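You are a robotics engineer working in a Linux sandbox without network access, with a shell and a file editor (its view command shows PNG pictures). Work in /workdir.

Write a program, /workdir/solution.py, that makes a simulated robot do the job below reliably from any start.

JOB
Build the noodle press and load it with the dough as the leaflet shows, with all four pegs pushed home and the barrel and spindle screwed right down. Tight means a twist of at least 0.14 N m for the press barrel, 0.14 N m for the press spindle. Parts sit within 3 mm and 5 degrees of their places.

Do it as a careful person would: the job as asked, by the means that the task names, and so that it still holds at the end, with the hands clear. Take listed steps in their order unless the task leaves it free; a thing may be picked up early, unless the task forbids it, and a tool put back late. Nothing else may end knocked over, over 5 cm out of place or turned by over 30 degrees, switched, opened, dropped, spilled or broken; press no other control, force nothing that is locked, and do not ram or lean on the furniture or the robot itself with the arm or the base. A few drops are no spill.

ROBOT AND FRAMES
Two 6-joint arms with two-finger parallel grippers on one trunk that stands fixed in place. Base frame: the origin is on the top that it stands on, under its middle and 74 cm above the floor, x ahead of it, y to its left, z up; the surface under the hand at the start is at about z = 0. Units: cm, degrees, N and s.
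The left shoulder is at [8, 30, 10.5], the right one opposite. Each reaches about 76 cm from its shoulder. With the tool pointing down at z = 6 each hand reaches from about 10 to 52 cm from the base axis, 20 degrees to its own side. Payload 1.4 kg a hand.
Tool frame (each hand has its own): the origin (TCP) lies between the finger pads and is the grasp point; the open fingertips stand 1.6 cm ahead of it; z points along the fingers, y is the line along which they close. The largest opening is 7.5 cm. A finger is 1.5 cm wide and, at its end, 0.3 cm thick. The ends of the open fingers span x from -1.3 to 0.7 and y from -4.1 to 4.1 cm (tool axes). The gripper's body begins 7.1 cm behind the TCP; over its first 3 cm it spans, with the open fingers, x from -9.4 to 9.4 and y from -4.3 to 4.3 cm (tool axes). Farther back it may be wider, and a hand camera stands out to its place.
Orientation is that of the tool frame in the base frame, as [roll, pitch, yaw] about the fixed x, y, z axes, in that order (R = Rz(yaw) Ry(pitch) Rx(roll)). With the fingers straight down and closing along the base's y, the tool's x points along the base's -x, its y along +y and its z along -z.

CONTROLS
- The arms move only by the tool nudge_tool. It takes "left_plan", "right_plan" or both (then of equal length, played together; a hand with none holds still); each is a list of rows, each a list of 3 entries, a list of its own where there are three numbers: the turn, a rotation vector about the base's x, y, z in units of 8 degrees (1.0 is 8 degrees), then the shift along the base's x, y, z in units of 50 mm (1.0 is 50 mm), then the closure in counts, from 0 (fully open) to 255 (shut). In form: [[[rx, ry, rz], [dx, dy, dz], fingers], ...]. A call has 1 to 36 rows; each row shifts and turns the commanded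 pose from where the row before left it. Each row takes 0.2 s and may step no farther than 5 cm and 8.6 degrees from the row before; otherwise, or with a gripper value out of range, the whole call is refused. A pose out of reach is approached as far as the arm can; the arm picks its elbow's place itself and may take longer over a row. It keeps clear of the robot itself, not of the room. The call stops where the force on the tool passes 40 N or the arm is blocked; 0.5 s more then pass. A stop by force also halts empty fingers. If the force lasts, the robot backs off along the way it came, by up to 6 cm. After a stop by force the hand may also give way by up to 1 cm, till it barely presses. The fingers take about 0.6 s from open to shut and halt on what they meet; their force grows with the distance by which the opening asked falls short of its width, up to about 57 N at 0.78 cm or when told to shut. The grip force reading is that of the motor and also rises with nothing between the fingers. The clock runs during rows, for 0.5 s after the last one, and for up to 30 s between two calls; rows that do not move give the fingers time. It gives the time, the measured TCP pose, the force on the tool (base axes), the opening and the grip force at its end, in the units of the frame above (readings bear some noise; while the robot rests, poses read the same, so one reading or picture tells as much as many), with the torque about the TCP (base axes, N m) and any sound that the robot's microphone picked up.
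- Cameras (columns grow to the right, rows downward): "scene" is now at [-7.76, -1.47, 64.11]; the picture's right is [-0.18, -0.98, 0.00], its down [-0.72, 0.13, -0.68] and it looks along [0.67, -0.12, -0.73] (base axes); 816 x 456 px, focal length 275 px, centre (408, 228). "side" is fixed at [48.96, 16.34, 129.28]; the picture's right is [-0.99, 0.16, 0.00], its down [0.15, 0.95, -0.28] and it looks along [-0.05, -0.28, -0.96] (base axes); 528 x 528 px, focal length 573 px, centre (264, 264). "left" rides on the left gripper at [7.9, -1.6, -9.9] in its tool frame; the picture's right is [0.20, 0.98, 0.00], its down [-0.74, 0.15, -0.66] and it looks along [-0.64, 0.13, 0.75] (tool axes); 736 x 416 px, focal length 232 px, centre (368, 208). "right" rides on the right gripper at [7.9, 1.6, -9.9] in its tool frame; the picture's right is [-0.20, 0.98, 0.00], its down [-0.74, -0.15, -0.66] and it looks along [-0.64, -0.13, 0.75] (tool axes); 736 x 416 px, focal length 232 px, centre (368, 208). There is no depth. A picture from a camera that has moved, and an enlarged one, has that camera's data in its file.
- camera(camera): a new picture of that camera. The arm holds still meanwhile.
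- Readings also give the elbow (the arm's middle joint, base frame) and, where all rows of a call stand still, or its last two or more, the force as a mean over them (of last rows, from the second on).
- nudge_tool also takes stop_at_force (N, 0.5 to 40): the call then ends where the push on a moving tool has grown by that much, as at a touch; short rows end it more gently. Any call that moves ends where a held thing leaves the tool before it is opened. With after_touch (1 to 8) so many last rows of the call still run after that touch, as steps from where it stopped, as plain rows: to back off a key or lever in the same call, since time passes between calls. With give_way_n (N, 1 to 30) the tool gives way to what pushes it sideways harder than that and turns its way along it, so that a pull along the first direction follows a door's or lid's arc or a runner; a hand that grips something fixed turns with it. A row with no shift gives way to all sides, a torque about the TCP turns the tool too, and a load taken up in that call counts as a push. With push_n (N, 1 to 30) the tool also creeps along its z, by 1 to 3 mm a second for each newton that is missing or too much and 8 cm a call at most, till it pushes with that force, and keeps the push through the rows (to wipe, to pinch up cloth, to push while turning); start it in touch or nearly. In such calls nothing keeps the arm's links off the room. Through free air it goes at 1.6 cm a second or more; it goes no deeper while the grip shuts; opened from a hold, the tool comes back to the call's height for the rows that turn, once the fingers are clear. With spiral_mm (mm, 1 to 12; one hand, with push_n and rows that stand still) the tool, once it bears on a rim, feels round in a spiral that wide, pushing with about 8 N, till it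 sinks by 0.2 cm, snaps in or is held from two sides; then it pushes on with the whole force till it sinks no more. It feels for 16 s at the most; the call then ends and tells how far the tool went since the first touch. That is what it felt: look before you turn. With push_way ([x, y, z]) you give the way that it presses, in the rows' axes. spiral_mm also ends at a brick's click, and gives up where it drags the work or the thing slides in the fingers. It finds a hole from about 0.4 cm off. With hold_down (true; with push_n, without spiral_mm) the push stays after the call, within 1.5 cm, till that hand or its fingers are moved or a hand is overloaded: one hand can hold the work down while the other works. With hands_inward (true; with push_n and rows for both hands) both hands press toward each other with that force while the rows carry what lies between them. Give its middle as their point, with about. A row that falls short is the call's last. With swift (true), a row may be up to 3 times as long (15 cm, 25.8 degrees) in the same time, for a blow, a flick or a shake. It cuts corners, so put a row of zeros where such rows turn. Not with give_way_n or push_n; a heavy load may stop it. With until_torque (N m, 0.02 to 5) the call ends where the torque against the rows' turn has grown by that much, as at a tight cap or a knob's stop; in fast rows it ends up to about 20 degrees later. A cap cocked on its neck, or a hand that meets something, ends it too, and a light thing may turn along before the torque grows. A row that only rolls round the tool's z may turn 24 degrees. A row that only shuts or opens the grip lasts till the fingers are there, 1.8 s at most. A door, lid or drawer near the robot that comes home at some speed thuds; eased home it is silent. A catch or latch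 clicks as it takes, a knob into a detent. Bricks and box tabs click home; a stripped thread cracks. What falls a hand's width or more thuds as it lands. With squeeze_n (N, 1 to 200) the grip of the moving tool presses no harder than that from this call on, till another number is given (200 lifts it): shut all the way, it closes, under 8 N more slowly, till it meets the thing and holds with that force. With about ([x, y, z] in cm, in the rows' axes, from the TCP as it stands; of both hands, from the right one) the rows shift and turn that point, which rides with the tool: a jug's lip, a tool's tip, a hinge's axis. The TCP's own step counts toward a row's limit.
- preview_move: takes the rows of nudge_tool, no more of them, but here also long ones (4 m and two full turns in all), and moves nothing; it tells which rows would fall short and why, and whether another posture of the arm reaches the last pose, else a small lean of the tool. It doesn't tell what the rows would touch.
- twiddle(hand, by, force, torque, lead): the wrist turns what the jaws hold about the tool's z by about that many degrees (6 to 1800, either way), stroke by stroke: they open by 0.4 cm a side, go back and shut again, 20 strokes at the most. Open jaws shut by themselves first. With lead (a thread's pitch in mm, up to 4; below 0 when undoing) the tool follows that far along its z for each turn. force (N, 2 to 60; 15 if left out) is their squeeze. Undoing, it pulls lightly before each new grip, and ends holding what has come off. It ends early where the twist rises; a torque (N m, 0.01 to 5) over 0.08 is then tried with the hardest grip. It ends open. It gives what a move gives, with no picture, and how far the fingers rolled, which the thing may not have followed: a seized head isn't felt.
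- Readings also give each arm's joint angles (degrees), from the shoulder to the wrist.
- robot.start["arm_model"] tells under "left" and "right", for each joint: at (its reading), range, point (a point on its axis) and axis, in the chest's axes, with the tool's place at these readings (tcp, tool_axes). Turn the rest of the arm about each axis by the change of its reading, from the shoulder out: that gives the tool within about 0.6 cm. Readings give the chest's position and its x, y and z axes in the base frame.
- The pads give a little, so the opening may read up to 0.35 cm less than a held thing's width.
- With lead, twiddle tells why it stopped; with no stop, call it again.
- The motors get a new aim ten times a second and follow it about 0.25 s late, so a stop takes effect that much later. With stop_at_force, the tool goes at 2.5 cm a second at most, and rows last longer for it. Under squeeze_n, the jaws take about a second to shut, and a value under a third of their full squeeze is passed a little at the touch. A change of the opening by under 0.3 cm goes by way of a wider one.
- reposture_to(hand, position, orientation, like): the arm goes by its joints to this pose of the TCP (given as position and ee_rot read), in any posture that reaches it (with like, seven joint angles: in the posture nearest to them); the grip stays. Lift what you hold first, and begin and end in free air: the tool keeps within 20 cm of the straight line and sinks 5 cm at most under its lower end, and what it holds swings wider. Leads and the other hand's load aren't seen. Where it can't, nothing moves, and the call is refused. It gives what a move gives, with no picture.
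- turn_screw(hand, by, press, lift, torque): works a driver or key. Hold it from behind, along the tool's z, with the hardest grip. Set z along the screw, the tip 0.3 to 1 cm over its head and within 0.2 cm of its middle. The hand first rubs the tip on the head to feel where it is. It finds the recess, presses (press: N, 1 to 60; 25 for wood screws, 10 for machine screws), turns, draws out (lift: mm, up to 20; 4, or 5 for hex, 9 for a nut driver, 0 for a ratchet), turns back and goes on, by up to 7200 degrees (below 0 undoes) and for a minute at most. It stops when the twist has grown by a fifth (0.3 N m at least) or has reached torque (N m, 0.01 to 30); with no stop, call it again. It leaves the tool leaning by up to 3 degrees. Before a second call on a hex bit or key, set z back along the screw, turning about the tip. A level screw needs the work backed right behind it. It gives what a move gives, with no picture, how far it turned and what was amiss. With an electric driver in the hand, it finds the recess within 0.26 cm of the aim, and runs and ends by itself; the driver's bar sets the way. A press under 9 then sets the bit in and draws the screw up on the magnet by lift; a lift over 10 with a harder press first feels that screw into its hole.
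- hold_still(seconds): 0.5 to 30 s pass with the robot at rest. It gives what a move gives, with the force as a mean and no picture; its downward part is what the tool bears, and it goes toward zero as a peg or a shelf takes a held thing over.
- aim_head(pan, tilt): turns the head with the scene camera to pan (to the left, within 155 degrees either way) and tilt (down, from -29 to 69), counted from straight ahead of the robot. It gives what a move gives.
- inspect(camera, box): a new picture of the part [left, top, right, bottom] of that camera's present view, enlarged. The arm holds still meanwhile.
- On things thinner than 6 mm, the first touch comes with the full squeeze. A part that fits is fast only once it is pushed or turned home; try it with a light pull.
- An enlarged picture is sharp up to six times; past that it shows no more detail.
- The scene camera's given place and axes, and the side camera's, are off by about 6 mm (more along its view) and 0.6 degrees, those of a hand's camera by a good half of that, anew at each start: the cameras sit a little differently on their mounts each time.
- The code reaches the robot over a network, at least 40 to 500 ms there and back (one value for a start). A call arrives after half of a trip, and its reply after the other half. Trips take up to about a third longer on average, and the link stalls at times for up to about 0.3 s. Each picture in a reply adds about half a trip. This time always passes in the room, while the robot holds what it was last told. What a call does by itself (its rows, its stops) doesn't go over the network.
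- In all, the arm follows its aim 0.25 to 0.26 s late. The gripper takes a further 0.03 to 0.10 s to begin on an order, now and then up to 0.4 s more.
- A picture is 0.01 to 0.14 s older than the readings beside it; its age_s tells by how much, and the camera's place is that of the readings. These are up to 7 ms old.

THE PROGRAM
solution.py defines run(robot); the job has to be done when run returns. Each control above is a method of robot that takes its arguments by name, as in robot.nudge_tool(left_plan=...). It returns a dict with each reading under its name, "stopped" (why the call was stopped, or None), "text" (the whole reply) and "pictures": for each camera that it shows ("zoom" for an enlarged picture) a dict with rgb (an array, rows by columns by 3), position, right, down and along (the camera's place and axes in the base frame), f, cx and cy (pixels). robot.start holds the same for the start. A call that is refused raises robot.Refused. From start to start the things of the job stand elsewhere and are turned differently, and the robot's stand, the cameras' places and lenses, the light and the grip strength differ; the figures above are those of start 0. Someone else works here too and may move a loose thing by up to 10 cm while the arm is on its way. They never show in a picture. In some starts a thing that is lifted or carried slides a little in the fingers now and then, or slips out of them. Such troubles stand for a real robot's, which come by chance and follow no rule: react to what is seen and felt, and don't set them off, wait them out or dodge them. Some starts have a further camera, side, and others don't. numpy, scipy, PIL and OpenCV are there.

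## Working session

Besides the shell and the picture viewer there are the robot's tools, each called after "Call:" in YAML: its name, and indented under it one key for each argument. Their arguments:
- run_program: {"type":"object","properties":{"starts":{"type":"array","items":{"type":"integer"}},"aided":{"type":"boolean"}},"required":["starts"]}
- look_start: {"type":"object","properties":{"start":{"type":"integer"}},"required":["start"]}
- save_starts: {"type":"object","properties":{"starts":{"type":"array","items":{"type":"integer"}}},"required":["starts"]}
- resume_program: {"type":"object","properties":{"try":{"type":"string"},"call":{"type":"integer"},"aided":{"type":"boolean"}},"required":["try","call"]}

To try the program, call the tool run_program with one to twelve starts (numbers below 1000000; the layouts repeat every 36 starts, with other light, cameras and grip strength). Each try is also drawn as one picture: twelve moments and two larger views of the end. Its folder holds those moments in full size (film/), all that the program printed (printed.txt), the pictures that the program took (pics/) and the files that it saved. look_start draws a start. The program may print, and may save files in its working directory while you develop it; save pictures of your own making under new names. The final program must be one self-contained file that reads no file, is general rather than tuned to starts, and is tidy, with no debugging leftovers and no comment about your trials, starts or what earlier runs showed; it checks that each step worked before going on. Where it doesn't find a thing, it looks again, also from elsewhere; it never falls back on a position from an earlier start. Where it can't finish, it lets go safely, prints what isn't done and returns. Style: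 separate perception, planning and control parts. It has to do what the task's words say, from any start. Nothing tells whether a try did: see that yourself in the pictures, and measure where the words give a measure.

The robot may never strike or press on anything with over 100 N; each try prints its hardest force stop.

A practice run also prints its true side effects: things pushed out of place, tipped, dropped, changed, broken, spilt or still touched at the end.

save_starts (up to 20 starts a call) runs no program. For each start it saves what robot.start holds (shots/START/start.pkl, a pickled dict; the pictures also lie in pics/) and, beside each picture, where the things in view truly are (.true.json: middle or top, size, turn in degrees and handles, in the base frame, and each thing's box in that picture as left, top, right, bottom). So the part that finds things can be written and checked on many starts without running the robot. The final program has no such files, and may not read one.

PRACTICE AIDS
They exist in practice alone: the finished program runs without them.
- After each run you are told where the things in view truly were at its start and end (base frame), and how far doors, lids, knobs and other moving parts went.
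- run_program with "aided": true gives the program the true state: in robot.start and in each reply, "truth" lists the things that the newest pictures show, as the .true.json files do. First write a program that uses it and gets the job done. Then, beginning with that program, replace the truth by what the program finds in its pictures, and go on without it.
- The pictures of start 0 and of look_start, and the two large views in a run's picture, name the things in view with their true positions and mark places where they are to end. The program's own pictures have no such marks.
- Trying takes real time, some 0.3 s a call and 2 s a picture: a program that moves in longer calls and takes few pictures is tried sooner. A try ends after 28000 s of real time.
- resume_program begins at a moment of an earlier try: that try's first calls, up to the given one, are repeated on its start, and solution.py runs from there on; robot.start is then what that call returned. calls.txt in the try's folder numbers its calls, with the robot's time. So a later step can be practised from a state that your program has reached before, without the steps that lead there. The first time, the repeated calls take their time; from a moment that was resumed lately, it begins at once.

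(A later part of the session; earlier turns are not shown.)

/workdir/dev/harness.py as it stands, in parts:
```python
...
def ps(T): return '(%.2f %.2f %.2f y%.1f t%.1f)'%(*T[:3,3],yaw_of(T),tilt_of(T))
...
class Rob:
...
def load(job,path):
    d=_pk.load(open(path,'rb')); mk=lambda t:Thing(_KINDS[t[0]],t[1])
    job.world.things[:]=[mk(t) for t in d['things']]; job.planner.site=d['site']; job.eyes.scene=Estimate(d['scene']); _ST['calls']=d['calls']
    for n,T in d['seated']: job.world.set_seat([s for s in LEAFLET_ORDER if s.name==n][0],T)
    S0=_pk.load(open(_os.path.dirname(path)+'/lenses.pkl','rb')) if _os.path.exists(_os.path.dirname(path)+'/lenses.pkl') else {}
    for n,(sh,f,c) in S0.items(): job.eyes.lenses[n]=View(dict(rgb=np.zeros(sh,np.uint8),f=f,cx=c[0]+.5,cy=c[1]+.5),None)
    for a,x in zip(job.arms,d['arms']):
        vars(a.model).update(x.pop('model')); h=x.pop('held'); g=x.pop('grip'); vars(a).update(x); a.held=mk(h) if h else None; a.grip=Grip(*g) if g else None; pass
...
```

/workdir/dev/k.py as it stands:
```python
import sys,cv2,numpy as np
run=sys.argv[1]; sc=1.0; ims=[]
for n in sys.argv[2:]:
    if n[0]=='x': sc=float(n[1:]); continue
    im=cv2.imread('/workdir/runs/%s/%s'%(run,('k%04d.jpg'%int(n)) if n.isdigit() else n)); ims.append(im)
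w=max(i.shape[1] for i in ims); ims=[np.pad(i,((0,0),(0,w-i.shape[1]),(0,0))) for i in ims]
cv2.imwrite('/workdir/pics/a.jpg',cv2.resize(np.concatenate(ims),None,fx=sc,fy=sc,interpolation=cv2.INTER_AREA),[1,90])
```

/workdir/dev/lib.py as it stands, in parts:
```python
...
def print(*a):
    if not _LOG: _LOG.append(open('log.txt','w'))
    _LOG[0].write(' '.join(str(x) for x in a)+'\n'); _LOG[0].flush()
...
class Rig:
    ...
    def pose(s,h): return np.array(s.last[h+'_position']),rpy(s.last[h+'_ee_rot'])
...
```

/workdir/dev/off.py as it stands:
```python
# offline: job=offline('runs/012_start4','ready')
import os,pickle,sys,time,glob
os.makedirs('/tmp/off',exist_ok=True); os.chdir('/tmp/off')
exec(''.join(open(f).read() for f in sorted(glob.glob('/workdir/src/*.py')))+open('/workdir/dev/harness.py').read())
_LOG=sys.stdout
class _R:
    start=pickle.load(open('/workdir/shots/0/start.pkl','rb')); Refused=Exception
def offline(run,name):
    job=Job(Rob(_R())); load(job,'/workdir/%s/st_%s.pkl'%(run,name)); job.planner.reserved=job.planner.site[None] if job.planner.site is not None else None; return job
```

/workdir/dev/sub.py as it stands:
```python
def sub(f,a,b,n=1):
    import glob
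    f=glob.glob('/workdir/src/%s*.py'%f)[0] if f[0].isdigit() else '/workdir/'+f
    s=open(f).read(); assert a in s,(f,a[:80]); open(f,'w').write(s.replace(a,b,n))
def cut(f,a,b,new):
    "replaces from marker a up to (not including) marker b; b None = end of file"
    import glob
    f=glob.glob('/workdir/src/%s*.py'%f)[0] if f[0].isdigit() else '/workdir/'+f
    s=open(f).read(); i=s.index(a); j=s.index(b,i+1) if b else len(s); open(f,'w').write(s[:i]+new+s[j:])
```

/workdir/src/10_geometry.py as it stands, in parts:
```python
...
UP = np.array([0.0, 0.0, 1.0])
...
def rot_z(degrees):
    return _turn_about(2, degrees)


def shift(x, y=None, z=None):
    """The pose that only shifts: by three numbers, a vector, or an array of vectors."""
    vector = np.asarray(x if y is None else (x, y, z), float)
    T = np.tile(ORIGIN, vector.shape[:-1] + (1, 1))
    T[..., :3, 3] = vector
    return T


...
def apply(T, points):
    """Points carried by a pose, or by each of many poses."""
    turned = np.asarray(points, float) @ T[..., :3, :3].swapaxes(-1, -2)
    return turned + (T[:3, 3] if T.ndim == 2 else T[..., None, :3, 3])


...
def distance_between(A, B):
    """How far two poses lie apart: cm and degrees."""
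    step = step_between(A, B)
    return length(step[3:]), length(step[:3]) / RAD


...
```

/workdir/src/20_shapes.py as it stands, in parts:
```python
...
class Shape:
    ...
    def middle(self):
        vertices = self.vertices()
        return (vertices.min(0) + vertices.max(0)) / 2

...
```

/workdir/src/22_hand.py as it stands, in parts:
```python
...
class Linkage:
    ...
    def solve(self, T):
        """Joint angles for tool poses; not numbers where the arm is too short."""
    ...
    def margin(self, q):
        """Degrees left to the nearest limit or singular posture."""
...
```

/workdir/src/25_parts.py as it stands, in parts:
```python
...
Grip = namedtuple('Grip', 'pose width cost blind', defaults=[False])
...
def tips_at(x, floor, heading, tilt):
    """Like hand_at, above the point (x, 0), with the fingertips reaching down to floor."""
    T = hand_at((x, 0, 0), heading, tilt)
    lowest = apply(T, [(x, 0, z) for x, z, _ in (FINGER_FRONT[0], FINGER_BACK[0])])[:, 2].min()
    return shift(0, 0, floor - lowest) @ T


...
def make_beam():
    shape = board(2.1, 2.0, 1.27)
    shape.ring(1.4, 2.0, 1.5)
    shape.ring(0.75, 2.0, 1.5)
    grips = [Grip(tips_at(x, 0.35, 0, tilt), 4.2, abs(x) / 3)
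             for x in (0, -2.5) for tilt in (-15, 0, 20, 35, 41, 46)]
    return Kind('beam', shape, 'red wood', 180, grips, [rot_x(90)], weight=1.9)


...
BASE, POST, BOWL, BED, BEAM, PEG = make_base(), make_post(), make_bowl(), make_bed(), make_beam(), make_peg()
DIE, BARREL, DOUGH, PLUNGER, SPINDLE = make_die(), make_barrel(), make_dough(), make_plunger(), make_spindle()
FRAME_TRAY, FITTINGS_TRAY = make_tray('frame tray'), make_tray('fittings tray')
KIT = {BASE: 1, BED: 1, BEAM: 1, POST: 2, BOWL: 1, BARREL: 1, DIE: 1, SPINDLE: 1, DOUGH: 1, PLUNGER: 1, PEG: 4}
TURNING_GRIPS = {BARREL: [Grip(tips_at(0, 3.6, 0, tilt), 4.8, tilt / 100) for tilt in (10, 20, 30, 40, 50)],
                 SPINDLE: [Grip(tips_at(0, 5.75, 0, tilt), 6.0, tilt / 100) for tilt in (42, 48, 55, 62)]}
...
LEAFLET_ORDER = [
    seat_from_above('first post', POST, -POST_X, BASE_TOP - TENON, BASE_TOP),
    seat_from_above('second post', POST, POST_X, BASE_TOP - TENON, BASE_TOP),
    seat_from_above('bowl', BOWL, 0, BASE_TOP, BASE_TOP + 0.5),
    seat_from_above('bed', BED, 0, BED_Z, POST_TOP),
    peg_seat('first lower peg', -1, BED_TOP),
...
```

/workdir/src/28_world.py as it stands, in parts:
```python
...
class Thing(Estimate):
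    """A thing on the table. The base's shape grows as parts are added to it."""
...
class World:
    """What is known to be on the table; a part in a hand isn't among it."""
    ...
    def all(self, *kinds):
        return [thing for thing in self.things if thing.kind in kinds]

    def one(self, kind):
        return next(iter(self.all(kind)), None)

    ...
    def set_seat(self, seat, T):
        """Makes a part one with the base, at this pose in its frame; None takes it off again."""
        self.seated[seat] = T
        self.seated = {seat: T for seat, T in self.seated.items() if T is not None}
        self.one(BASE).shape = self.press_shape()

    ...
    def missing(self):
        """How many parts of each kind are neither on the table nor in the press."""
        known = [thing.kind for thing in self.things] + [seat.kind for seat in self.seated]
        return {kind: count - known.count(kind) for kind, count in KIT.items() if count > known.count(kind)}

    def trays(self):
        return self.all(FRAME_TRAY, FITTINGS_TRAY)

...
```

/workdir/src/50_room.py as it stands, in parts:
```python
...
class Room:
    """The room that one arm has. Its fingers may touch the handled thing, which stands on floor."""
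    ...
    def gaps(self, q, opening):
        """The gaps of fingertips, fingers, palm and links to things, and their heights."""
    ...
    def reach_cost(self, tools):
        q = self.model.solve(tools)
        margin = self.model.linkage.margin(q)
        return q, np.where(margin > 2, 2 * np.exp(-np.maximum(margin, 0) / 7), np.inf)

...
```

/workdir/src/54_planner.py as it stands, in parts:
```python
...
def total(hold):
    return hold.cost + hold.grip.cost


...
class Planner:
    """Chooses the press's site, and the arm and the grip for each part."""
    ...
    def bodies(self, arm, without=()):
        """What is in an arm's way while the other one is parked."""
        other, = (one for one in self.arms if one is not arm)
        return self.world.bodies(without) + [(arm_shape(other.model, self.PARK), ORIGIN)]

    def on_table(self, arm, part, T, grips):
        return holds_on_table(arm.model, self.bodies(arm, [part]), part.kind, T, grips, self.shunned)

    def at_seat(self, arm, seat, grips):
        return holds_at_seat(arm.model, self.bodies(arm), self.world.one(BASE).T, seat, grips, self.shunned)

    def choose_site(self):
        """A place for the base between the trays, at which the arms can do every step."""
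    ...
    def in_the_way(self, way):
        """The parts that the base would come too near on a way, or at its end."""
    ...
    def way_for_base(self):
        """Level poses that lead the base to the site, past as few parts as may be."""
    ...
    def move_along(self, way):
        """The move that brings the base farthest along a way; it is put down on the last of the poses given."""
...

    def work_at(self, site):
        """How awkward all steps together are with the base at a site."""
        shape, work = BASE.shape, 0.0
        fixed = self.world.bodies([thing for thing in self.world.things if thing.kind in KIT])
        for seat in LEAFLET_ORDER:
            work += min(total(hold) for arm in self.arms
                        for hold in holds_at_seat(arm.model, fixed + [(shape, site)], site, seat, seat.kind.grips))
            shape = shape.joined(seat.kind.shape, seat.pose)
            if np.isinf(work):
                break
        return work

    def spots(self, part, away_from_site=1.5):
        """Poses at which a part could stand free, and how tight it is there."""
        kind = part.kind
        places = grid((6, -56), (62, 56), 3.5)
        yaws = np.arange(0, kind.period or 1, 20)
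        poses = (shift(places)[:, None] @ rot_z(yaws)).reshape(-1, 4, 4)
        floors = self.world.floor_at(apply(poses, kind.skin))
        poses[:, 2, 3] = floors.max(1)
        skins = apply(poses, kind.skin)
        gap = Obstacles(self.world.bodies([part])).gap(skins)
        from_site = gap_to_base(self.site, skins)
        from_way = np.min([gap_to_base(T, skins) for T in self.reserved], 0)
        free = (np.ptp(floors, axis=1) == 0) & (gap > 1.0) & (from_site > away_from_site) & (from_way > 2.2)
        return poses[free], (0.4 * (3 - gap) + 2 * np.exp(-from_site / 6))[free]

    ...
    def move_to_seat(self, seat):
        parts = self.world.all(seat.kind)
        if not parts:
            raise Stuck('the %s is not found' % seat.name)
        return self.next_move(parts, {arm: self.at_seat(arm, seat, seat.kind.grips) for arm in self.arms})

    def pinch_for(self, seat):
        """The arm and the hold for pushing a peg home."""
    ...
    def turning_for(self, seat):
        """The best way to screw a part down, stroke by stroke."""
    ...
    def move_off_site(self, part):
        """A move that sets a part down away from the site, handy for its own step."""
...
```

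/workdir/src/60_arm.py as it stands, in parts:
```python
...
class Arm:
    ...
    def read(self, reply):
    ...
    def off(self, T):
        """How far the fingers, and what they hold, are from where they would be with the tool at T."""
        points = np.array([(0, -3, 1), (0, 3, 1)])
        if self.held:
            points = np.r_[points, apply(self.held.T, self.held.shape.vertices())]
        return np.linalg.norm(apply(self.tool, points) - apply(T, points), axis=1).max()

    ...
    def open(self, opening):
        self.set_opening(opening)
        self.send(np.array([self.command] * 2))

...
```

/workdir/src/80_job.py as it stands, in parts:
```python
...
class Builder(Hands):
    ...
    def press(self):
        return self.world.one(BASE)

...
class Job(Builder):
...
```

```bash
cd /workdir; python dev/k.py 025_start4 646 659 674 742 745 x0.75; sed -n '/#641/,/#657/p;/#705/,/#710/p' runs/025_start4/log.txt | cut -c1-200
```

```text
#705 t1460    mv l free (14.63 1.59 3.15 y47.6 t148.2) miss [-0.01 -0.03 0.21 | -0.3 -0.0 0.0] F [0.1, -0.4, 0.0] M [0.03, 0.02, 0.0] op 5.44 
#706 t1462    mv l free (14.57 1.63 2.91 y47.8 t148.3) miss [-0.08 0.00 -0.03 | -0.2 -0.0 0.1] F [-0.1, 0.6, -0.1] M [0.0, -0.05, -0.04] op 5.44 
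#709 t1468    shut left (2.5,) 2.70 6.30
#710 t1470    mv l free (14.62 1.63 5.09 y48.2 t148.9) miss [0.03 0.06 -0.23 | 0.6 -0.1 0.2] F [-0.6, -0.6, -0.6] M [0.0, 0.0, 0.02] op 2.70 
```

View /workdir/pics/a.jpg

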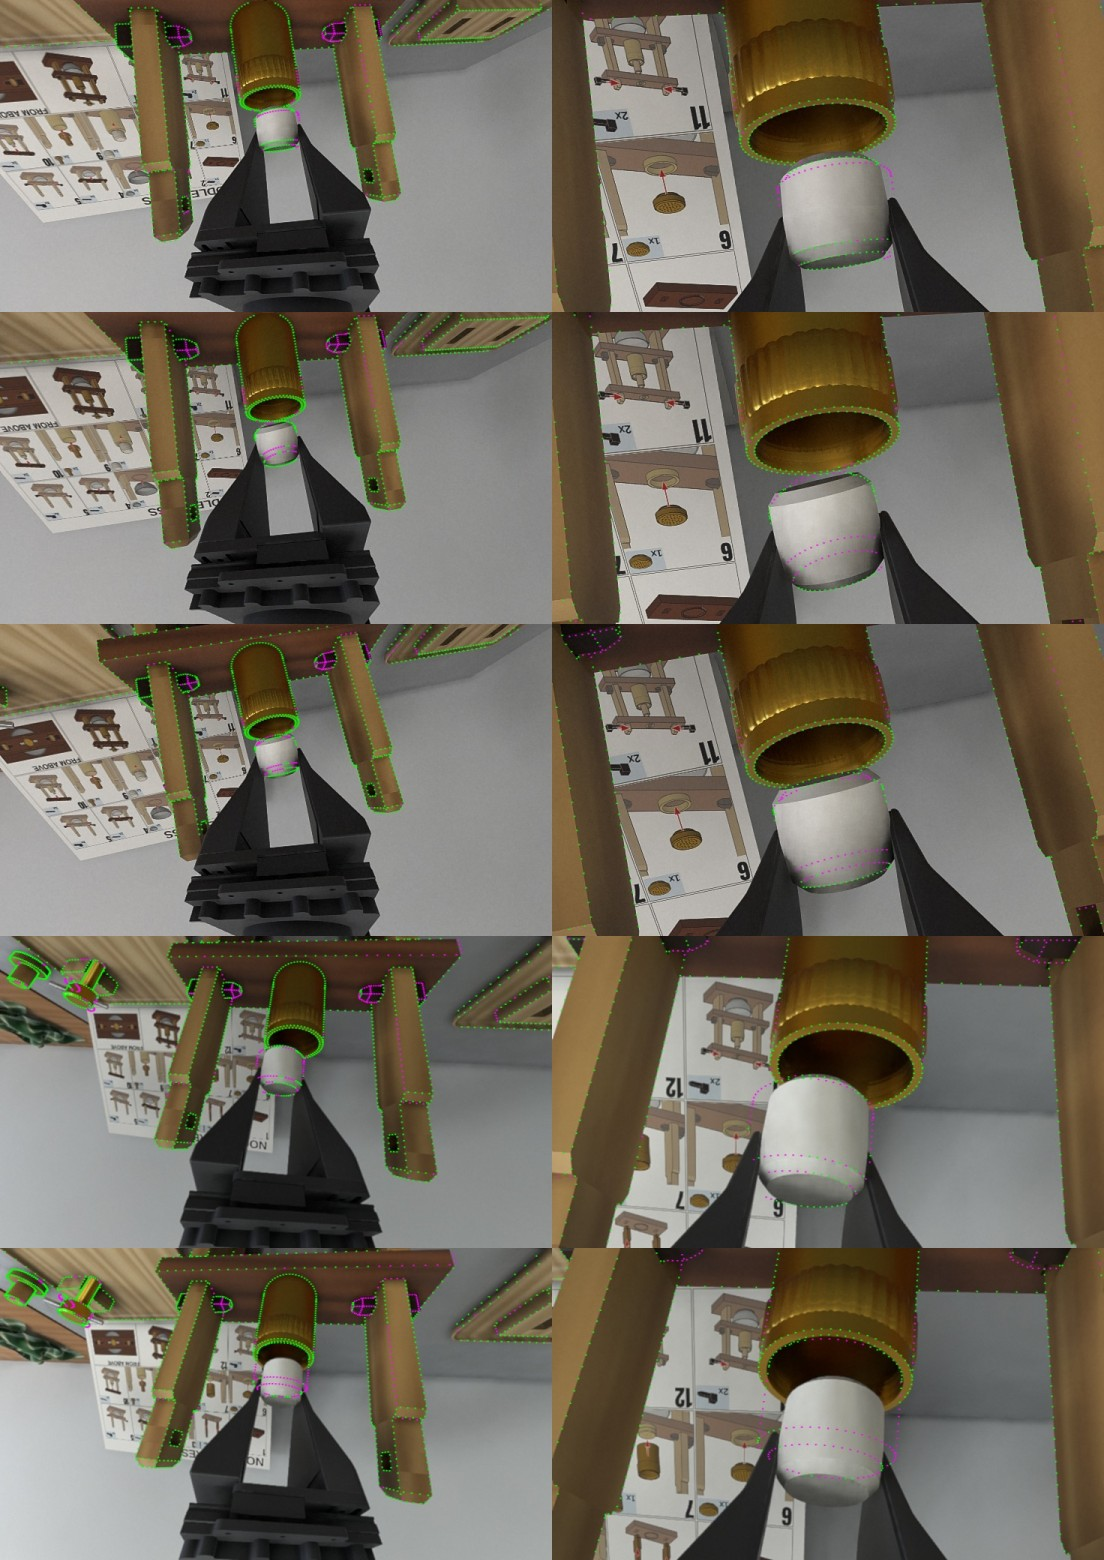

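```bash
cd /workdir; export OMP_NUM_THREADS=1; cat > /tmp/t.py <<'E'
exec(open('/workdir/dev/off.py').read())
job=offline('runs/025_start4','s09')
seat=LEAFLET_ORDER[10]; print(ps(job.press.T), ps(job.planner.site))
beam=job.world.one(BEAM); print(ps(beam.T))
def show(site):
  for arm in job.arms:
    out=[]
    for x in (0,-2.5,-5):
      for tilt in (41,46,50,55):
        g=tips_at(x,0.35,0,tilt); best=-99
        for turn in BEAM.turns:
            tools=site@shift(0,0,0)@shift(np.outer((0,5.8),UP))@seat.pose@turn@g
            q=arm.model.solve(tools); m=arm.linkage.margin(q).min()
            if m>best: best=m; qq=q[1]
        out.append('%3.0f'%best)
      out.append('|')
    print(ps(site),arm.side[0],' '.join(out),qq.round(0))
for site in (job.press.T,job.planner.site,shift(33,0,0)@rot_z(90),shift(30,0,0)@rot_z(90),shift(36,0,0)@rot_z(90),shift(33,5,0)@rot_z(90),shift(33,10,0)@rot_z(100),shift(33,5,0)@rot_z(110)): show(site)
for arm in job.arms:
    print([round(h.cost,1) for h in job.planner.at_seat(arm,seat,BEAM.grips)], [round(h.cost,1) for h in job.planner.on_table(arm,beam,beam.T,BEAM.grips)])
for t in (46,47,48,49,50,52,55):
    g=tips_at(0,0.35,0,t); p=apply(g,job.arms[0].model.palm[:,:3]); print(t,(p[:,2]-job.arms[0].model.palm[:,3]).min().round(2),end='; ')
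E
python /tmp/t.py
```

```text
(38.28 4.71 0.01 y88.5 t0.1) (37.97 4.79 0.02 y95.3 t0.1)
(25.77 44.68 0.43 y81.3 t0.3)
(38.28 4.71 0.01 y88.5 t0.1) l -99  -5   1   8 | -16  -8  -3   3 | -18 -11  -7  -3 | [ 15.  17.  55.  91.  38. -67.]
(38.28 4.71 0.01 y88.5 t0.1) r -99 -99  10  24 | -99   0  12  23 | -99   3  12  21 | [ 30.  16.  58.  67.  45. -42.]
(37.97 4.79 0.02 y95.3 t0.1) l  -4   5  11  19 |  -4   3   8  15 |  -6  -0   4  10 | [ 16.   8.  67.  78.  42. -55.]
(37.97 4.79 0.02 y95.3 t0.1) r -99 -99 -99  14 | -99 -99  -1  12 | -99 -99  -1  10 | [ 29.  24.  47.  78.  40. -51.]
(33.00 0.00 0.00 y90.0 t0.0) l   2  10  17  24 |   1   8  14  21 |  -0   6  11  17 | [ 26.   2.  74.  71.  44. -48.]
(33.00 0.00 0.00 y90.0 t0.0) r   3  12  18  26 |   3  10  16  23 |   1   8  13  19 | [ 27.   2.  75.  69.  42. -47.]
(30.00 0.00 0.00 y90.0 t0.0) l   7  14  20  27 |   5  12  17  24 |   3   9  14  19 | [ 29.  -4.  81.  69.  45. -45.]
(30.00 0.00 0.00 y90.0 t0.0) r   8  16  22  29 |   7  14  19  26 |   5  11  16  22 | [ 30.  -4.  81.  66.  44. -44.]
(36.00 0.00 0.00 y90.0 t0.0) l  -6   5  12  20 |  -5   4  10  17 |  -6   1   7  13 | [ 24.   9.  66.  75.  43. -51.]
(36.00 0.00 0.00 y90.0 t0.0) r  -5   7  14  23 |  -3   6  12  20 |  -4   4   9  16 | [ 25.   9.  67.  72.  41. -50.]
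(33.00 5.00 0.00 y90.0 t0.0) l  -0   6  11  17 |  -3   2   6  11 |  -6  -2   1   5 | [ 17.   2.  73.  83.  40. -61.]
(33.00 5.00 0.00 y90.0 t0.0) r  -3  12  21  30 |   2  13  20  29 |   3  12  18  26 | [ 35.   6.  72.  62.  47. -38.]
(33.00 10.00 0.00 y100.0 t0.0) l   4   9  13  19 |   1   5   8  13 |  -3   0   3   6 | [  8.  -7.  82.  82.  40. -59.]
(33.00 10.00 0.00 y100.0 t0.0) r -99 -99 -99  17 | -99 -99   3  18 | -99 -99   5  16 | [ 39.  22.  50.  72.  43. -45.]
(33.00 5.00 0.00 y110.0 t0.0) l  15  22  28  35 |  13  20  26  31 |  12  18  23  27 | [ 24. -15.  92.  59.  55. -30.]
(33.00 5.00 0.00 y110.0 t0.0) r -99 -99 -99  -3 | -99 -99 -99  -7 | -99 -99 -99 -13 | [ 31.  33.  29. 101.  35. -70.]
[np.float64(inf), np.float64(inf), np.float64(inf), np.float64(inf), np.float64(inf), np.float64(inf), np.float64(inf), np.float64(inf), np.float64(inf), np.float64(inf), np.float64(inf), np.float64(inf)] [np.float64(0.5), np.float64(0.7), np.float64(0.8), np.float64(0.9), np.float64(1.9), np.float64(2.1), np.float64(1.8), np.float64(1.5), np.float64(1.4), np.float64(1.4), np.float64(1.8), np.float64(2.1)]
[np.float64(inf), np.float64(inf), np.float64(inf), np.float64(inf), np.float64(inf), np.float64(inf), np.float64(inf), np.float64(inf), np.float64(inf), np.float64(inf), np.float64(inf), np.float64(inf)] [np.float64(inf), np.float64(inf), np.float64(inf), np.float64(inf), np.float64(inf), np.float64(inf), np.float64(inf), np.float64(inf), np.float64(inf), np.float64(inf), np.float64(inf), np.float64(inf)]
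46 1.44; 47 1.19; 48 0.94; 49 0.69; 50 0.43; 52 -0.07; 55 -0.84; 
```

```bash
cd /workdir; ls -lt dev | head -20; ls shots | tr '\n' ' '; grep -l "choose_site" dev/*.py
```

```text
total 948
-rw-r--r-- 1 agent agent    792 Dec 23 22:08 r1.py
-rw-r--r-- 1 agent agent   7492 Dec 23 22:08 harness.py
-rw-r--r-- 1 agent agent   1243 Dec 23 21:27 r2.py
-rw-r--r-- 1 agent agent   1160 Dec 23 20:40 t7.py
-rw-r--r-- 1 agent agent    868 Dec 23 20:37 r3.py
-rw-r--r-- 1 agent agent    444 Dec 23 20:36 k.py
-rwxr-xr-x 1 agent agent    203 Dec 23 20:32 l.sh
-rw-r--r-- 1 agent agent    506 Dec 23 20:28 sub.py
-rw-r--r-- 1 agent agent    656 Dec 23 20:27 t6.py
-rw-r--r-- 1 agent agent    557 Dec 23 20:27 off.py
-rw-r--r-- 1 agent agent    636 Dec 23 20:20 t5.py
-rwxr-xr-x 1 agent agent    201 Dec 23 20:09 b.sh
-rw-r--r-- 1 agent agent   1056 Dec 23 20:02 det2.py
-rw-r--r-- 1 agent agent   2131 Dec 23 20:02 det.py
-rw-r--r-- 1 agent agent   2174 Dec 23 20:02 t4.py
-rw-r--r-- 1 agent agent   1957 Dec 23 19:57 t3.py
-rw-r--r-- 1 agent agent   1317 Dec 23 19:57 pano.py
-rw-r--r-- 1 agent agent    441 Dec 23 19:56 t2.py
-rw-r--r-- 1 agent agent    952 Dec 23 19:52 site.py
0 1 10 11 12 13 14 15 16 17 18 19 2 20 21 22 23 24 25 3 4 5 6 7 8 9 dev/harness.py
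```

```bash
cd /workdir; cat dev/t7.py dev/t6.py; ls shots/3 shots/3/pics; python -c "
import json,glob
d=json.load(open(glob.glob('/workdir/shots/3/pics/*side*.true.json')[0] if glob.glob('/workdir/shots/3/pics/*side*.true.json') else glob.glob('/workdir/shots/3/pics/*.true.json')[0])); print(str(d)[:700])"; grep -l "true.json" dev/*.py
```

```text
exec(open('/workdir/dev/pv.py').read()); exec(L('10','20','22'))
np.set_printoptions(precision=2,suppress=True,linewidth=200)
from scipy.optimize import least_squares
lk=Linkage('left'); U=np.r_[[1/RAD]*3,1,1,1]
for r,run in enumerate(('015_start3','015_start14')):
    D=pickle.load(open('/workdir/runs/%s/D.pkl'%run,'rb')); h=len(D)//2
    for p,part in enumerate((D[:h],D[h:])):
        for t in ('dither0','dither1'):
            e=np.array([step_between(lk.tool(d[1][-1]),lk.tool(d[2]))*U for d in part if d[0]==t]); print(run,p,t,'mean',e.mean(0),'sd',e.std(0))
        pr=[(a,b) for a,b in zip(part,part[1:]) if b[0]=='step']
        def pred(x): return np.array([np.clip(a[2],b[1][-1]+x[6:]-abs(x[:6]),b[1][-1]+x[6:]+abs(x[:6])) for a,b in pr])
        Q=np.array([b[2] for a,b in pr])
        s=least_squares(lambda x:(pred(x)-Q).ravel(),np.r_[[.25]*6,[0]*6]); R=step_between(lk.tool(pred(s.x)),lk.tool(Q))*U
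        print('  fric',abs(s.x[:6]),'off',s.x[6:],'res q',(pred(s.x)-Q).std(0),'cart',R.std(0))
        if r==1 and p==1: print(np.c_[R,step_between(lk.tool(np.array([a[1][-1] for a,b in pr])),lk.tool(np.array([b[1][-1] for a,b in pr])))*U])
exec(open('/workdir/dev/off.py').read())
job=offline('runs/012_start4','ready'); arm=job.arms[0]
bed=job.world.one(BED); bed.T=shift(13,56,0)@rot_z(100)
m=job.planner.move_along(job.planner.way_for_base())
start=arm.model.solve(shift(11.32,55.75,7.71)@rot_z(10)@rot_y(160)); goal=arm.model.solve(m.take.back)
print(start,goal,ps(m.take.back)); room=Room(arm.model,job.planner.bodies(arm))
print(room.leeway(np.array([start,goal]),7.5,None),room.gaps(np.array([start,goal]),7.5),arm.linkage.margin(np.array([start,goal])))
for a,b in ((start,Planner.PARK),(Planner.PARK,goal),(start,goal)):
    try: print(room.route(a,b,7.5))
    except Stuck: print('no')
shots/3:
pics
start.pkl

shots/3/pics:
000_left.json
000_left.png
000_left.true.json
000_right.json
000_right.png
000_right.true.json
000_scene.json
000_scene.png
000_scene.true.json
000_side.json
000_side.png
000_side.true.json
{'time_s': 0.0, 'things': [{'name': 'press base', 'centre': [41.2, 19.3, 1.6], 'size': [23.0, 11.0, 3.2], 'yaw': -141.0, 'tilt': 0, 'foot_top_z': [0.0, 3.2], 'box': [166, 259, 256, 301]}, {'name': 'press post', 'centre': [46.7, 54.5, 13.3], 'size': [1.6, 5.6, 25.3], 'yaw': -88.0, 'tilt': 0, 'foot_top_z': [0.6, 25.9], 'box': [64, 273, 100, 356]}, {'name': 'press post', 'centre': [47.1, 45.6, 13.3], 'size': [1.6, 5.6, 25.3], 'yaw': -88.0, 'tilt': 0, 'foot_top_z': [0.6, 25.9], 'box': [97, 249, 129, 332]}, {'name': 'steel bowl', 'centre': [46.7, -12.0, 2.7], 'size': [10.0, 9.8, 4.4], 'yaw': -90.0, 'tilt': 0, 'foot_top_z': [0.5, 4.9], 'box': [263, 187, 299, 218]}, {'name':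 'press bed', 'centre': 
dev/maps.py
```

```bash
cd /workdir; export OMP_NUM_THREADS=1; cat > /tmp/e.py <<'E'
exec(open('/workdir/dev/sub.py').read())
sub('50',"return q, np.where(margin > 2, 2 * np.exp(-np.maximum(margin, 0) / 7), np.inf)",
 "near = np.maximum(margin, 0)\n        return q, np.where(margin > 0, 2 * np.exp(-near / 7) + 3 * np.exp(-near / 2), np.inf)")
sub('25',"for x in (0, -2.5) for tilt in (-15, 0, 20, 35, 41, 46)]","for x in (0, -2.5) for tilt in (-15, 0, 20, 35, 41, 46)]\n    grips += [Grip(tips_at(0, 0.7, 0, 50), 4.2, 0.5)]")
cut('54',"    def work_at(self, site):","    def spots(self",'''    def work_at(self, site):
        """How awkward all steps together are with the base at a site, even if it turns a little there."""
        world = World()
        world.things = self.world.trays() + [Thing(BASE, site)]
        trial, work = Planner(world, self.arms), 0.0
        for seat in LEAFLET_ORDER:
            for turn in (-5, 2, 0) if seat.kind is BEAM else (0,):
                world.one(BASE).T = site @ rot_z(turn)
                work += min(total(hold) for arm in self.arms for hold in trial.at_seat(arm, seat, seat.kind.grips))
            world.set_seat(seat, seat.pose)
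            try:
                work += total(trial.pinch_for(seat)[1]) if seat.kind is PEG else 0
                work += trial.turning_for(seat).cost - 2 if seat.kind in TURNING_GRIPS else 0
            except Stuck:
                return np.inf
            if np.isinf(work):
                break
        return work

''')
E
python /tmp/e.py
cat > dev/dry.py <<'E'
exec(open('/workdir/dev/off.py').read())
import json
NAMES={'press base':BASE,'press post':POST,'steel bowl':BOWL,'press bed':BED,'noodle die':DIE,'rice dough':DOUGH,'press plunger':PLUNGER,'press beam':BEAM,'press peg':PEG,'press barrel':BARREL,'press spindle':SPINDLE,'fittings tray':FITTINGS_TRAY,'frame tray':FRAME_TRAY}
def truth_world(s):
    seen={}
    for f in glob.glob('/workdir/shots/%d/pics/*.true.json'%s):
        for t in json.load(open(f))['things']:
            if t['name'] in NAMES: seen[(t['name'],tuple(t['centre']))]=t
    out=[]
    for t in seen.values():
        k=NAMES[t['name']]; T=shift(t['centre'])@rot_z(t['yaw'])@shift(-k.shape.middle())
        if k not in KIT: T[2,3]=0
        out.append(Thing(k,T))
    return out
def fresh(s):
    job=Job(Rob(_R())); job.world.things[:]=truth_world(s)
    for a in job.arms: a.q=a.aim=Planner.PARK.copy()
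    return job
def dry(s):
    global _LOG
    _LOG=open('/dev/null','w')
    job=fresh(s); P=job.planner; W=job.world; out=[]; t=time.process_time()
    miss=dict(W.missing())
    try:
        P.choose_site(); out.append(ps(P.site)[:-6]+' cpu%.0f'%(time.process_time()-t))
        for _ in range(12):
            way=P.way_for_base(); mv,tn=distance_between(way[0],way[-1]); arrived=mv<1.5 and tn<6
            ob=P.in_the_way(way[:1] if arrived else way)
            if ob: m=P.move_off_site(ob[0]); ob[0].T=m.put; out.append('off:'+ob[0].kind.name)
            elif arrived: break
            else: m=P.move_along(way); W.one(BASE).T=m.put[-1]; out.append('base%s%.0f'%(m.arm.side[0],m.cost))
        P.site=W.one(BASE).T; P.reserved=P.site[None]
        for seat in LEAFLET_ORDER:
            txt=seat.kind.name[:4]
            if W.all(seat.kind):
                for _ in range(4):
                    m=P.move_to_seat(seat); txt+=m.arm.side[0].upper()+'%.0f'%m.cost
                    if m.put is None: W.things.remove(m.part); break
                    m.part.T=m.put
            W.set_seat(seat,seat.pose)
            if seat.kind is PEG: a,h=P.pinch_for(seat); txt+='p%.0f'%total(h)
            if seat.kind in TURNING_GRIPS: u=P.turning_for(seat); txt+='t%.0f/%.0f'%(u.span,u.cost)
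            out.append(txt)
    except Stuck as e: out.append('STUCK '+str(e))
    print(s,[k.name for k in miss] or '',' '.join(out),'cpu %.0f'%(time.process_time()-t),flush=True)
if __name__=='__main__':
    for s in sys.argv[1:]: dry(int(s))
E
(python dev/dry.py $(seq 0 12) > /tmp/d0 2>&1 &  python dev/dry.py $(seq 13 25) > /tmp/d1 2>&1; wait); cat /tmp/d0 /tmp/d1
```

```text
0  (33.50 -9.00 0.00 y77.3 cpu9 baser3 postL5L2 postL5L2 bowlR1 bedR1 pegR5R2p1 pegR5L3p0 dieR1 barrR0t52/5 dougR2 plunR1 beamR4 pegR3p1 STUCK no arm can take the peg and bring it to its place cpu 15
1  (33.50 10.00 0.00 y104.0 cpu8 basel0 postL6R2 postL5L2 bowlL1 bedL1 pegR4p0 pegL3p1 dieR1 barrR0t52/5 dougR2 plunR1 beamL1 pegR1p0 STUCK no arm can take the peg and bring it to its place cpu 11
2  (33.50 -8.00 0.00 y78.6 cpu9 off:die baser0 postL4L2 postL5L2 bowlR1 bedL4L1 pegR6L2p0 pegR5R2p1 dieR1 barrR0t52/5 dougR2 plunL1 beamL4R2 pegR5L1p0 pegR1p1 spinR1t98/2 cpu 21
3  (36.50 11.00 0.00 y103.9 cpu8 off:die basel0 STUCK no arm can take the post and bring it to its place cpu 10
4  (33.50 5.00 0.00 y87.2 cpu11 off:bowl off:bed basel1 postL5L2 postL5L2 bowlL1 bedL0 pegL5p1 pegR4p1 dieR1 barrR1t45/4 dougR2 plunR1 beamL3 pegR5L1p1 pegR7R1p1 spinR0t90/2 cpu 19
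5  (33.50 10.00 0.00 y104.0 cpu9 basel0 postL6R2 postL5L2 bowlR1 bedL1 pegR3p0 pegL3p1 dieL1 barrR0t52/5 dougR2 plunL1 beamL1 pegR1p0 pegL5L2p1 spinR1t98/2 cpu 15
6  (36.50 1.00 0.00 y101.3 cpu11 off:beam basel2 postL5L2 postL6R2 bowlR1 bedL1 pegR5L2p0 pegR3p0 dieR1 barrR0t45/4 dougR2 plunR0 beamL1 pegR4L1p0 pegR3R1p0 spinR1t90/2 cpu 20
7  (35.00 14.00 0.00 y108.0 cpu4 basel0 STUCK no arm can take the post and bring it to its place cpu 7
8  (36.50 15.00 0.00 y108.3 cpu6 off:plunger basel0 postL7R3 postL8R3 bowlR1 bedL1 pegL3p1 pegR3p0 dieL1 barrL0t45/4 dougL2 plunL0 beamL2 pegR4L1p1 pegR3R1p0 spinL1t90/2 cpu 15
9  (33.50 5.00 0.00 y87.2 cpu11 basel0 postL5L2 postL5L2 bowlR1 bedL0 pegR5R2p1 pegL6L3p1 dieR1 barrR0t45/4 dougR2 plunR7L0 beamL3 pegR4R1p1 pegR4L1p1 spinR1t90/2 cpu 22
10  (33.50 10.00 0.00 y104.0 cpu8 off:bowl off:plunger basel3 postL5L2 postL6R2 bowlL1 bedL1 pegL3p1 pegR5R2p0 dieL1 barrR0t52/5 dougR2 plunL0 beamL1 pegL1p1 pegR4p0 spinR1t98/2 cpu 17
11  (36.50 15.00 0.00 y108.3 cpu5 off:beam basel0 postL6R2 postL5L2 bowlR1 bedL1 pegL6R3p0 pegL5L3p1 dieL1 barrL0t45/4 dougR2 plunL0 beamL2 pegR1p0 pegL1p1 spinR3L1t90/2 cpu 15
12  (35.00 2.00 0.00 y102.8 cpu12 basel1 postL5L2 STUCK no arm can take the post and bring it to its place cpu 14
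13  (33.50 -7.00 0.00 y80.0 cpu10 baser0 postL5L2 postL5L2 bowlR1 bedL1 pegR3p1 pegR5L2p0 dieR1 barrR0t52/5 dougR2 plunR0 beamR2 pegR3R1p1 STUCK no arm can take the peg and bring it to its place cpu 16
14  (36.50 -4.00 0.00 y74.8 cpu10 baser0 postL5L2 STUCK no arm can take the post and bring it to its place cpu 12
15  (33.50 1.00 0.00 y81.5 cpu10 basel0 postL6R3 postL4L2 bowlR1 bedL1 pegR2p1 pegL4p1 dieL1 barrR0t45/4 dougR2 plunR4L0 beamL4 pegR4R1p1 pegR4L1p1 spinR3t90/2 cpu 17
16  (36.50 10.00 0.00 y102.7 cpu8 basel1 postL6L3 STUCK no arm can take the post and bring it to its place cpu 10
17  (36.50 -11.00 0.00 y76.1 cpu7 baser2 postL5L2 postL5L2 bowlL1 bedR1 pegR3p1 pegR5L3p0 dieR1 barrR0t45/5 dougR2 plunR0 beamL4R2 pegR1p1 pegR3L1p0 spinR1t90/2 cpu 14
18  (33.50 0.00 0.00 y80.0 cpu11 basel1 postL5L2 postL6R2 bowlR1 bedL0 pegR6L3p1 pegR5R2p1 dieR1 barrR1t45/4 dougR2 plunL0 beamL4R1 pegR3L1p1 pegR6R2p1 spinR1t90/2 cpu 23
19  (30.50 1.00 0.00 y81.6 cpu9 off:bed basel1 postL5L2 postL5L2 bowlR1 bedL0 pegR4R2p1 pegR7L3p1 dieR1 barrR1t45/4 dougR2 plunR1 beamL2 pegR4R2p1 STUCK no arm can take the peg and bring it to its place cpu 18
20  (33.50 -12.00 0.00 y73.5 cpu7 baser1 postL4L2 postL5R2 bowlR1 bedR1 pegR6L3p0 pegR3p1 dieR1 barrR0t45/5 dougR2 plunR0 beamR2 pegR4L1p0 STUCK no arm can take the peg and bring it to its place cpu 14
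21  (36.50 4.00 0.00 y105.2 cpu11 off:plunger basel0 postL6R3 postL5L2 bowlL1 bedL1 pegR5p0 pegL2p0 dieR1 barrR0t45/5 dougR2 plunR1 beamL1 pegR3R1p0 pegR4L1p0 spinR1t90/2 cpu 21
22  (33.50 10.00 0.00 y104.0 cpu8 basel0 postL5R2 STUCK no arm can take the post and bring it to its place cpu 10
23  (35.00 1.00 0.00 y81.4 cpu11 off:bowl basel0 postL5L2 postL5L2 bowlR1 bedL0 pegR5L3p1 pegR5R2p1 dieL1 barrR0t45/4 dougR2 plunR1 beamL4R1 pegL2p1 pegR5R1p1 spinR1t90/2 cpu 23
24  (35.00 -2.00 0.00 y77.2 cpu12 baser0 postL5L2 postL5L2 bowlR1 bedL0 pegR5L3p0 pegR3p1 dieR1 barrR0t45/4 dougR2 plunR1 beamL4R1 pegR4L1p0 pegR7R1p1 spinR0t90/2 cpu 21
25  (32.00 0.00 0.00 y100.0 cpu12 baser0 postL2 postL5L2 bowlR1 bedR2 pegR3p1 pegR5L2p1 dieL1 barrR0t45/4 dougR2 plunR0 beamL2 pegR1p1 pegR5L2p1 spinR1t90/2 cpu 18
```

```bash
cd /workdir; export OMP_NUM_THREADS=1; cat > /tmp/t.py <<'E'
__name__='x'; exec(open('/workdir/dev/dry.py').read())
F=lambda hs:' '.join('%4.1f'%h.cost if np.isfinite(h.cost) else '   -' for h in hs)
for s,site in ((3,(36.5,11,103.9)),(4,(33.5,5,87.2)),(12,(35,2,102.8)),(25,(32,0,100))):
    job=fresh(s); P=job.planner; W=job.world; W.one(BASE).T=shift(site[0],site[1],0)@rot_z(site[2])
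    for t in W.all(BOWL,DIE): W.things.remove(t)
    for p in W.all(POST):
        a=job.arms[0]; print(s,ps(p.T),F(P.on_table(a,p,p.T,POST.grips)))
        room=Room(a.model,P.bodies(a,[p]),[(POST.shape,p.T)],0.6)
        for g in POST.grips[:3]:
            T=p.T@POST.turns@g.pose; q=a.model.solve(T); m=a.linkage.margin(q); k=m.argmax()
            print('     margin',m[k].round(),q[k].round(),room.gaps(q[k:k+1],3.4))
    for seat in LEAFLET_ORDER[:2]:
        for a in job.arms: print('  seat',seat.name,a.side,F(P.at_seat(a,seat,POST.grips)))
E
python /tmp/t.py; grep -n "PLAN\|MISHAP\|PUSHED" runs/016_start4/log.txt | cut -c1-170 | head -40
```

```text
3 (46.70 54.50 0.65 y-88.0 t0.0)    -    -    -    -    -  0.0  0.5  0.0    -    -    -    -
     margin 53.0 [-41.  14. 116.   1.  59. -25.] (array([[3.  , 3.  , 0.07, 3.  ]]), array([[ 5.56,  7.58,  4.12, 16.1 ]]))
     margin 50.0 [-41.  15. 120. -10.  56. -22.] (array([[3.  , 3.  , 0.25, 3.  ]]), array([[ 5.64,  7.35,  2.67, 14.83]]))
     margin 47.0 [-42.  15. 125. -24.  53. -18.] (array([[3.  , 3.  , 0.52, 3.  ]]), array([[ 6.16,  7.48,  1.43, 13.59]]))
3 (47.10 45.60 0.65 y-88.0 t0.0)    -    -    -    -    -  0.0  2.1  0.0    -    -    -    -
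     margin 46.0 [-28.   5. 129.  -6.  69. -16.] (array([[3.  , 3.  , 0.07, 3.  ]]), array([[ 5.56,  7.58,  4.12, 16.1 ]]))
     margin 42.0 [-29.   6. 133. -18.  67. -14.] (array([[3.  , 3.  , 0.25, 3.  ]]), array([[ 5.64,  7.35,  2.67, 14.83]]))
     margin 37.0 [-29.   6. 138. -31.  65. -11.] (array([[ 3.  ,  3.  , -0.79,  3.  ]]), array([[ 6.16,  7.48,  1.43, 13.59]]))
  seat first post left    -    -    -    -    -    -    -    -    -    -    -    -
  seat first post right    -    -  1.5    -    -    -    -    -    -    -    -    -
  seat second post left    -    -    -    -    -    -    -    -    -    -    -    -
  seat second post right    -    -    -    -    -    -    -    -    -    -    -    -
4 (48.80 48.60 0.65 y-92.0 t0.0)    -    -  1.2    -    -  0.0  0.1  0.0    -    -    -    -
     margin 53.0 [-33.  12. 120.  -2.  62. -21.] (array([[3.  , 3.  , 0.07, 3.  ]]), array([[ 5.56,  7.58,  4.12, 16.1 ]]))
     margin 51.0 [-33.  12. 124. -13.  60. -19.] (array([[3.  , 3.  , 0.25, 3.  ]]), array([[ 5.64,  7.35,  2.67, 14.83]]))
     margin 46.0 [-34.  13. 129. -27.  57. -15.] (array([[3.  , 3.  , 1.29, 3.  ]]), array([[ 6.16,  7.48,  1.43, 13.59]]))
4 (48.60 39.60 0.65 y-92.0 t0.0)    -    -  1.2    -    -  0.0  0.1  0.1    -    -    -    -
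     margin 45.0 [-19.   3. 130.  -8.  73. -12.] (array([[3.  , 3.  , 0.07, 3.  ]]), array([[ 5.56,  7.58,  4.12, 16.1 ]]))
     margin 41.0 [-19.   4. 134. -19.  72. -10.] (array([[3.  , 3.  , 0.25, 3.  ]]), array([[ 5.64,  7.35,  2.67, 14.83]]))
     margin 35.0 [-20.   5. 140. -32.  70.  -8.] (array([[3.  , 3.  , 1.29, 3.  ]]), array([[ 6.16,  7.48,  1.43, 13.59]]))
  seat first post left    -    -  0.5    -    -    -    -    -    -    -    -    -
  seat first post right    -    -  0.6    -    -    -    -    -    -    -    -    -
  seat second post left    -    -  0.6    -    -    -    -    -    -    -    -    -
  seat second post right    -    -  1.2    -    -    -    -    -    -    -    -    -
12 (50.90 34.40 0.65 y-94.0 t0.0)    -    -    -    -    -  0.0    -  0.0    -    -    -    -
     margin 47.0 [ -9.   5. 128.  -9.  79.  -8.] (array([[3.  , 3.  , 0.07, 3.  ]]), array([[ 5.56,  7.58,  4.12, 16.1 ]]))
     margin 43.0 [-10.   7. 132. -20.  78.  -7.] (array([[3.  , 3.  , 0.25, 3.  ]]), array([[ 5.64,  7.35,  2.67, 14.83]]))
     margin 37.0 [-10.   7. 138. -33.  77.  -5.] (array([[ 3.  ,  3.  , -0.45,  3.  ]]), array([[ 6.16,  7.48,  1.43, 13.59]]))
12 (50.30 25.40 0.65 y-94.0 t0.0)    -    -    -    -    -  0.0  2.2  0.1    -    -    -    -
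     margin 45.0 [  7.   4. 130. -10.  92.   2.] (array([[3.  , 3.  , 0.07, 3.  ]]), array([[ 5.56,  7.58,  4.12, 16.1 ]]))
     margin 41.0 [  7.   5. 134. -21.  92.   1.] (array([[3.  , 3.  , 0.25, 3.  ]]), array([[ 5.64,  7.35,  2.67, 14.83]]))
     margin 35.0 [  7.   5. 140. -34.  93.   1.] (array([[ 3.  ,  3.  , -0.48,  3.  ]]), array([[ 6.16,  7.48,  1.43, 13.59]]))
  seat first post left    -    -    -    -    -    -    -    -    -    -    -    -
  seat first post right    -    -    -    -    -    -    -    -    -    -    -    -
  seat second post left    -    -  0.7    -    -    -    -    -    -    -    -    -
  seat second post right    -    -  0.5    -    -    -    -    -    -    -    -    -
25 (45.80 31.30 0.65 y-99.0 t0.0)    -    -  1.2    -    -  0.1  2.9  0.2    -    -    -    -
     margin 36.0 [ -7.  -6. 139.  -9.  77.  -9.] (array([[2.96, 3.  , 0.07, 3.  ]]), array([[ 5.56,  7.58,  4.12, 16.1 ]]))
     margin 31.0 [ -7.  -5. 144. -20.  76.  -8.] (array([[3.  , 3.  , 0.25, 3.  ]]), array([[ 5.64,  7.35,  2.67, 14.83]]))
     margin 26.0 [ -8.  -4. 149. -33.  74.  -6.] (array([[3.  , 3.  , 0.86, 3.  ]]), array([[ 6.16,  7.48,  1.43, 13.59]]))
25 (44.40 22.40 0.65 y-99.0 t0.0)    -    -    -    -    -  0.1  2.8  0.3    -    -    -    -
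     margin 33.0 [ 12.  -8. 142. -10.  93.   2.] (array([[2.96, 3.  , 0.07, 3.  ]]), array([[ 5.56,  7.58,  4.12, 16.1 ]]))
     margin 29.0 [ 12.  -7. 146. -21.  93.   2.] (array([[3.  , 3.  , 0.17, 3.  ]]), array([[ 5.64,  7.35,  2.67, 14.83]]))
     margin 24.0 [ 12.  -7. 151. -34.  93.   1.] (array([[ 3.  ,  3.  , -1.07,  3.  ]]), array([[ 6.16,  7.48,  1.43, 13.59]]))
  seat first post left    -    -  0.8    -    -    -    -    -    -    -    -    -
  seat first post right    -    -  0.5    -    -    -    -    -    -    -    -    -
  seat second post left    -    -  0.7    -    -    -    -    -    -    -    -    -
  seat second post right    -    -  0.5    -    -    -    -    -    -    -    -    -
29:#33 t62  PLAN left bed (27.21 20.30 -0.01 y0.1 t0.1) cost 0.8 grip 31 tool tilt 20 head -90 put (13.00 56.00 0.00 y100.0 t0.0) cpu 0.8
44:#47 t103  PLAN base left cost 1.53 15 of 15 tilt 30 (53.94 16.74 0.00 y18.2 t0.0) (38.00 5.00 0.00 y96.2 t0.0) cpu 0.2
61:#63 t145  PLAN left post (49.37 48.16 0.50 y89.1 t0.3) cost 0.6 grip 2 tool tilt 75 head -1 put None cpu 0.0
73:#72 t172 MISHAP Mishap the first post and its place are not both in sight line_up < insert < fit_part < insist
86:#88 t195  PLAN right post (41.00 -21.00 0.50 y-120.0 t0.0) cost 1.8 grip 7 tool tilt 90 head -30 put None cpu 0.0
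98:#97 t216 MISHAP Mishap the first post and its place are not both in sight line_up < insert < fit_part < insist
111:#113 t237  PLAN left post (41.00 -21.00 0.50 y-100.0 t0.0) cost 2.8 grip 9 tool tilt 70 head -100 put None cpu 0.0
132:#131 t276  PUSHED first post True dist 0.01
138:#136 t283  PLAN left post (49.18 39.17 0.50 y88.8 t0.3) cost 0.3 grip 2 tool tilt 75 head -1 put None cpu 0.0
151:#146 t305 MISHAP Mishap the second post and its place are not both in sight line_up < insert < fit_part < insist
163:#162 t327  PLAN left post (58.50 14.00 0.00 y-140.0 t0.0) cost 0.9 grip 3 tool tilt 90 head -50 put None cpu 0.0
177:#173 t353 MISHAP Mishap the second post and its place are not both in sight line_up < insert < fit_part < insist
190:#189 t375  PLAN left post (58.50 14.00 0.00 y-140.0 t0.0) cost 2.8 grip 2 tool tilt 75 head -50 put None cpu 0.0
205:#202 t405 MISHAP Mishap the second post and its place are not both in sight line_up < insert < fit_part < insist
217:#218 t427  PLAN left post (58.50 14.00 0.00 y-140.0 t0.0) cost 3.4 grip 3 tool tilt 90 head -50 put None cpu 0.0
231:#229 t454 MISHAP Mishap the second post and its place are not both in sight line_up < insert < fit_part < insist
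244:#245 t476  PLAN left post (58.50 14.00 0.00 y-140.0 t0.0) cost 5.3 grip 2 tool tilt 75 head -50 put None cpu 0.0
258:#257 t503 MISHAP Mishap the second post and its place are not both in sight line_up < insert < fit_part < insist
270:#273 t525  PLAN left post (58.50 14.00 0.00 y-140.0 t0.0) cost 5.9 grip 3 tool tilt 90 head -50 put None cpu 0.0
283:#283 t550 MISHAP Mishap the second post and its place are not both in sight line_up < insert < fit_part < insist
296:#299 t572  PLAN left post (58.50 14.00 0.00 y-140.0 t0.0) cost 5.1 grip 2 tool tilt 75 head -50 put (62.00 21.00 0.00 y40.0 t0.0) cpu 0.7
311:#313 t604  PLAN left post (62.00 21.00 0.00 y-140.0 t0.0) cost 2.6 grip 9 tool tilt 70 head 40 put None cpu 0.0
333:#332 t647  PUSHED second post False dist 1.96
347:#345 t669  PUSHED second post True dist -0.06
353:#350 t676  PLAN right bowl (24.57 0.51 -0.10 y0.3 t0.4) cost 1.1 grip 3 tool tilt 42 head 30 put None cpu 0.1
374:#370 t718  PUSHED bowl True dist 0.09
380:#375 t724  PLAN left bed (13.00 56.00 0.00 y-80.0 t0.0) cost 0.2 grip 34 tool tilt 47 head 10 put None cpu 0.0
407:#399 t786  PUSHED bed True dist 0.04
```

```bash
cd /workdir; export OMP_NUM_THREADS=1; cat > /tmp/t.py <<'E'
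__name__='x'; exec(open('/workdir/dev/dry.py').read())
for s in range(26):
    job=fresh(s); P=job.planner; W=job.world
    out=[]
    for p in W.all(*KIT):
        c=min(total(h) for a in job.arms for h in P.on_table(a,p,p.T,p.kind.grips))
        if c>2.2: out.append('%s%s %.1f'%(p.kind.name,ps(p.T)[:-6]+')',c))
    print(s,out)
E
python /tmp/t.py
```

```text
0 ['peg(14.50 -35.81 0.02 y85.0) inf']
1 ['peg(10.20 -16.31 0.02 y82.0) inf']
2 []
3 []
4 ['peg(5.20 -16.09 0.02 y-92.0) 3.9']
5 []
6 []
7 []
8 []
9 ['plunger(17.70 -32.20 0.00 y-143.0) 3.6']
10 []
11 []
12 ['peg(9.51 -45.70 0.02 y-166.0) 2.8']
13 ['peg(10.09 -44.89 0.02 y-37.0) inf']
14 ['peg(11.49 -37.40 0.02 y2.0) inf']
15 ['bed(64.30 44.70 0.02 y-88.0) inf']
16 ['peg(14.00 -17.51 0.02 y103.0) inf']
17 []
18 []
19 ['peg(4.79 -16.41 0.02 y57.0) inf']
20 ['peg(14.39 -40.99 0.02 y-21.0) inf']
21 []
22 []
23 []
24 ['peg(9.31 -44.11 0.02 y150.0) 3.4']
25 []
```

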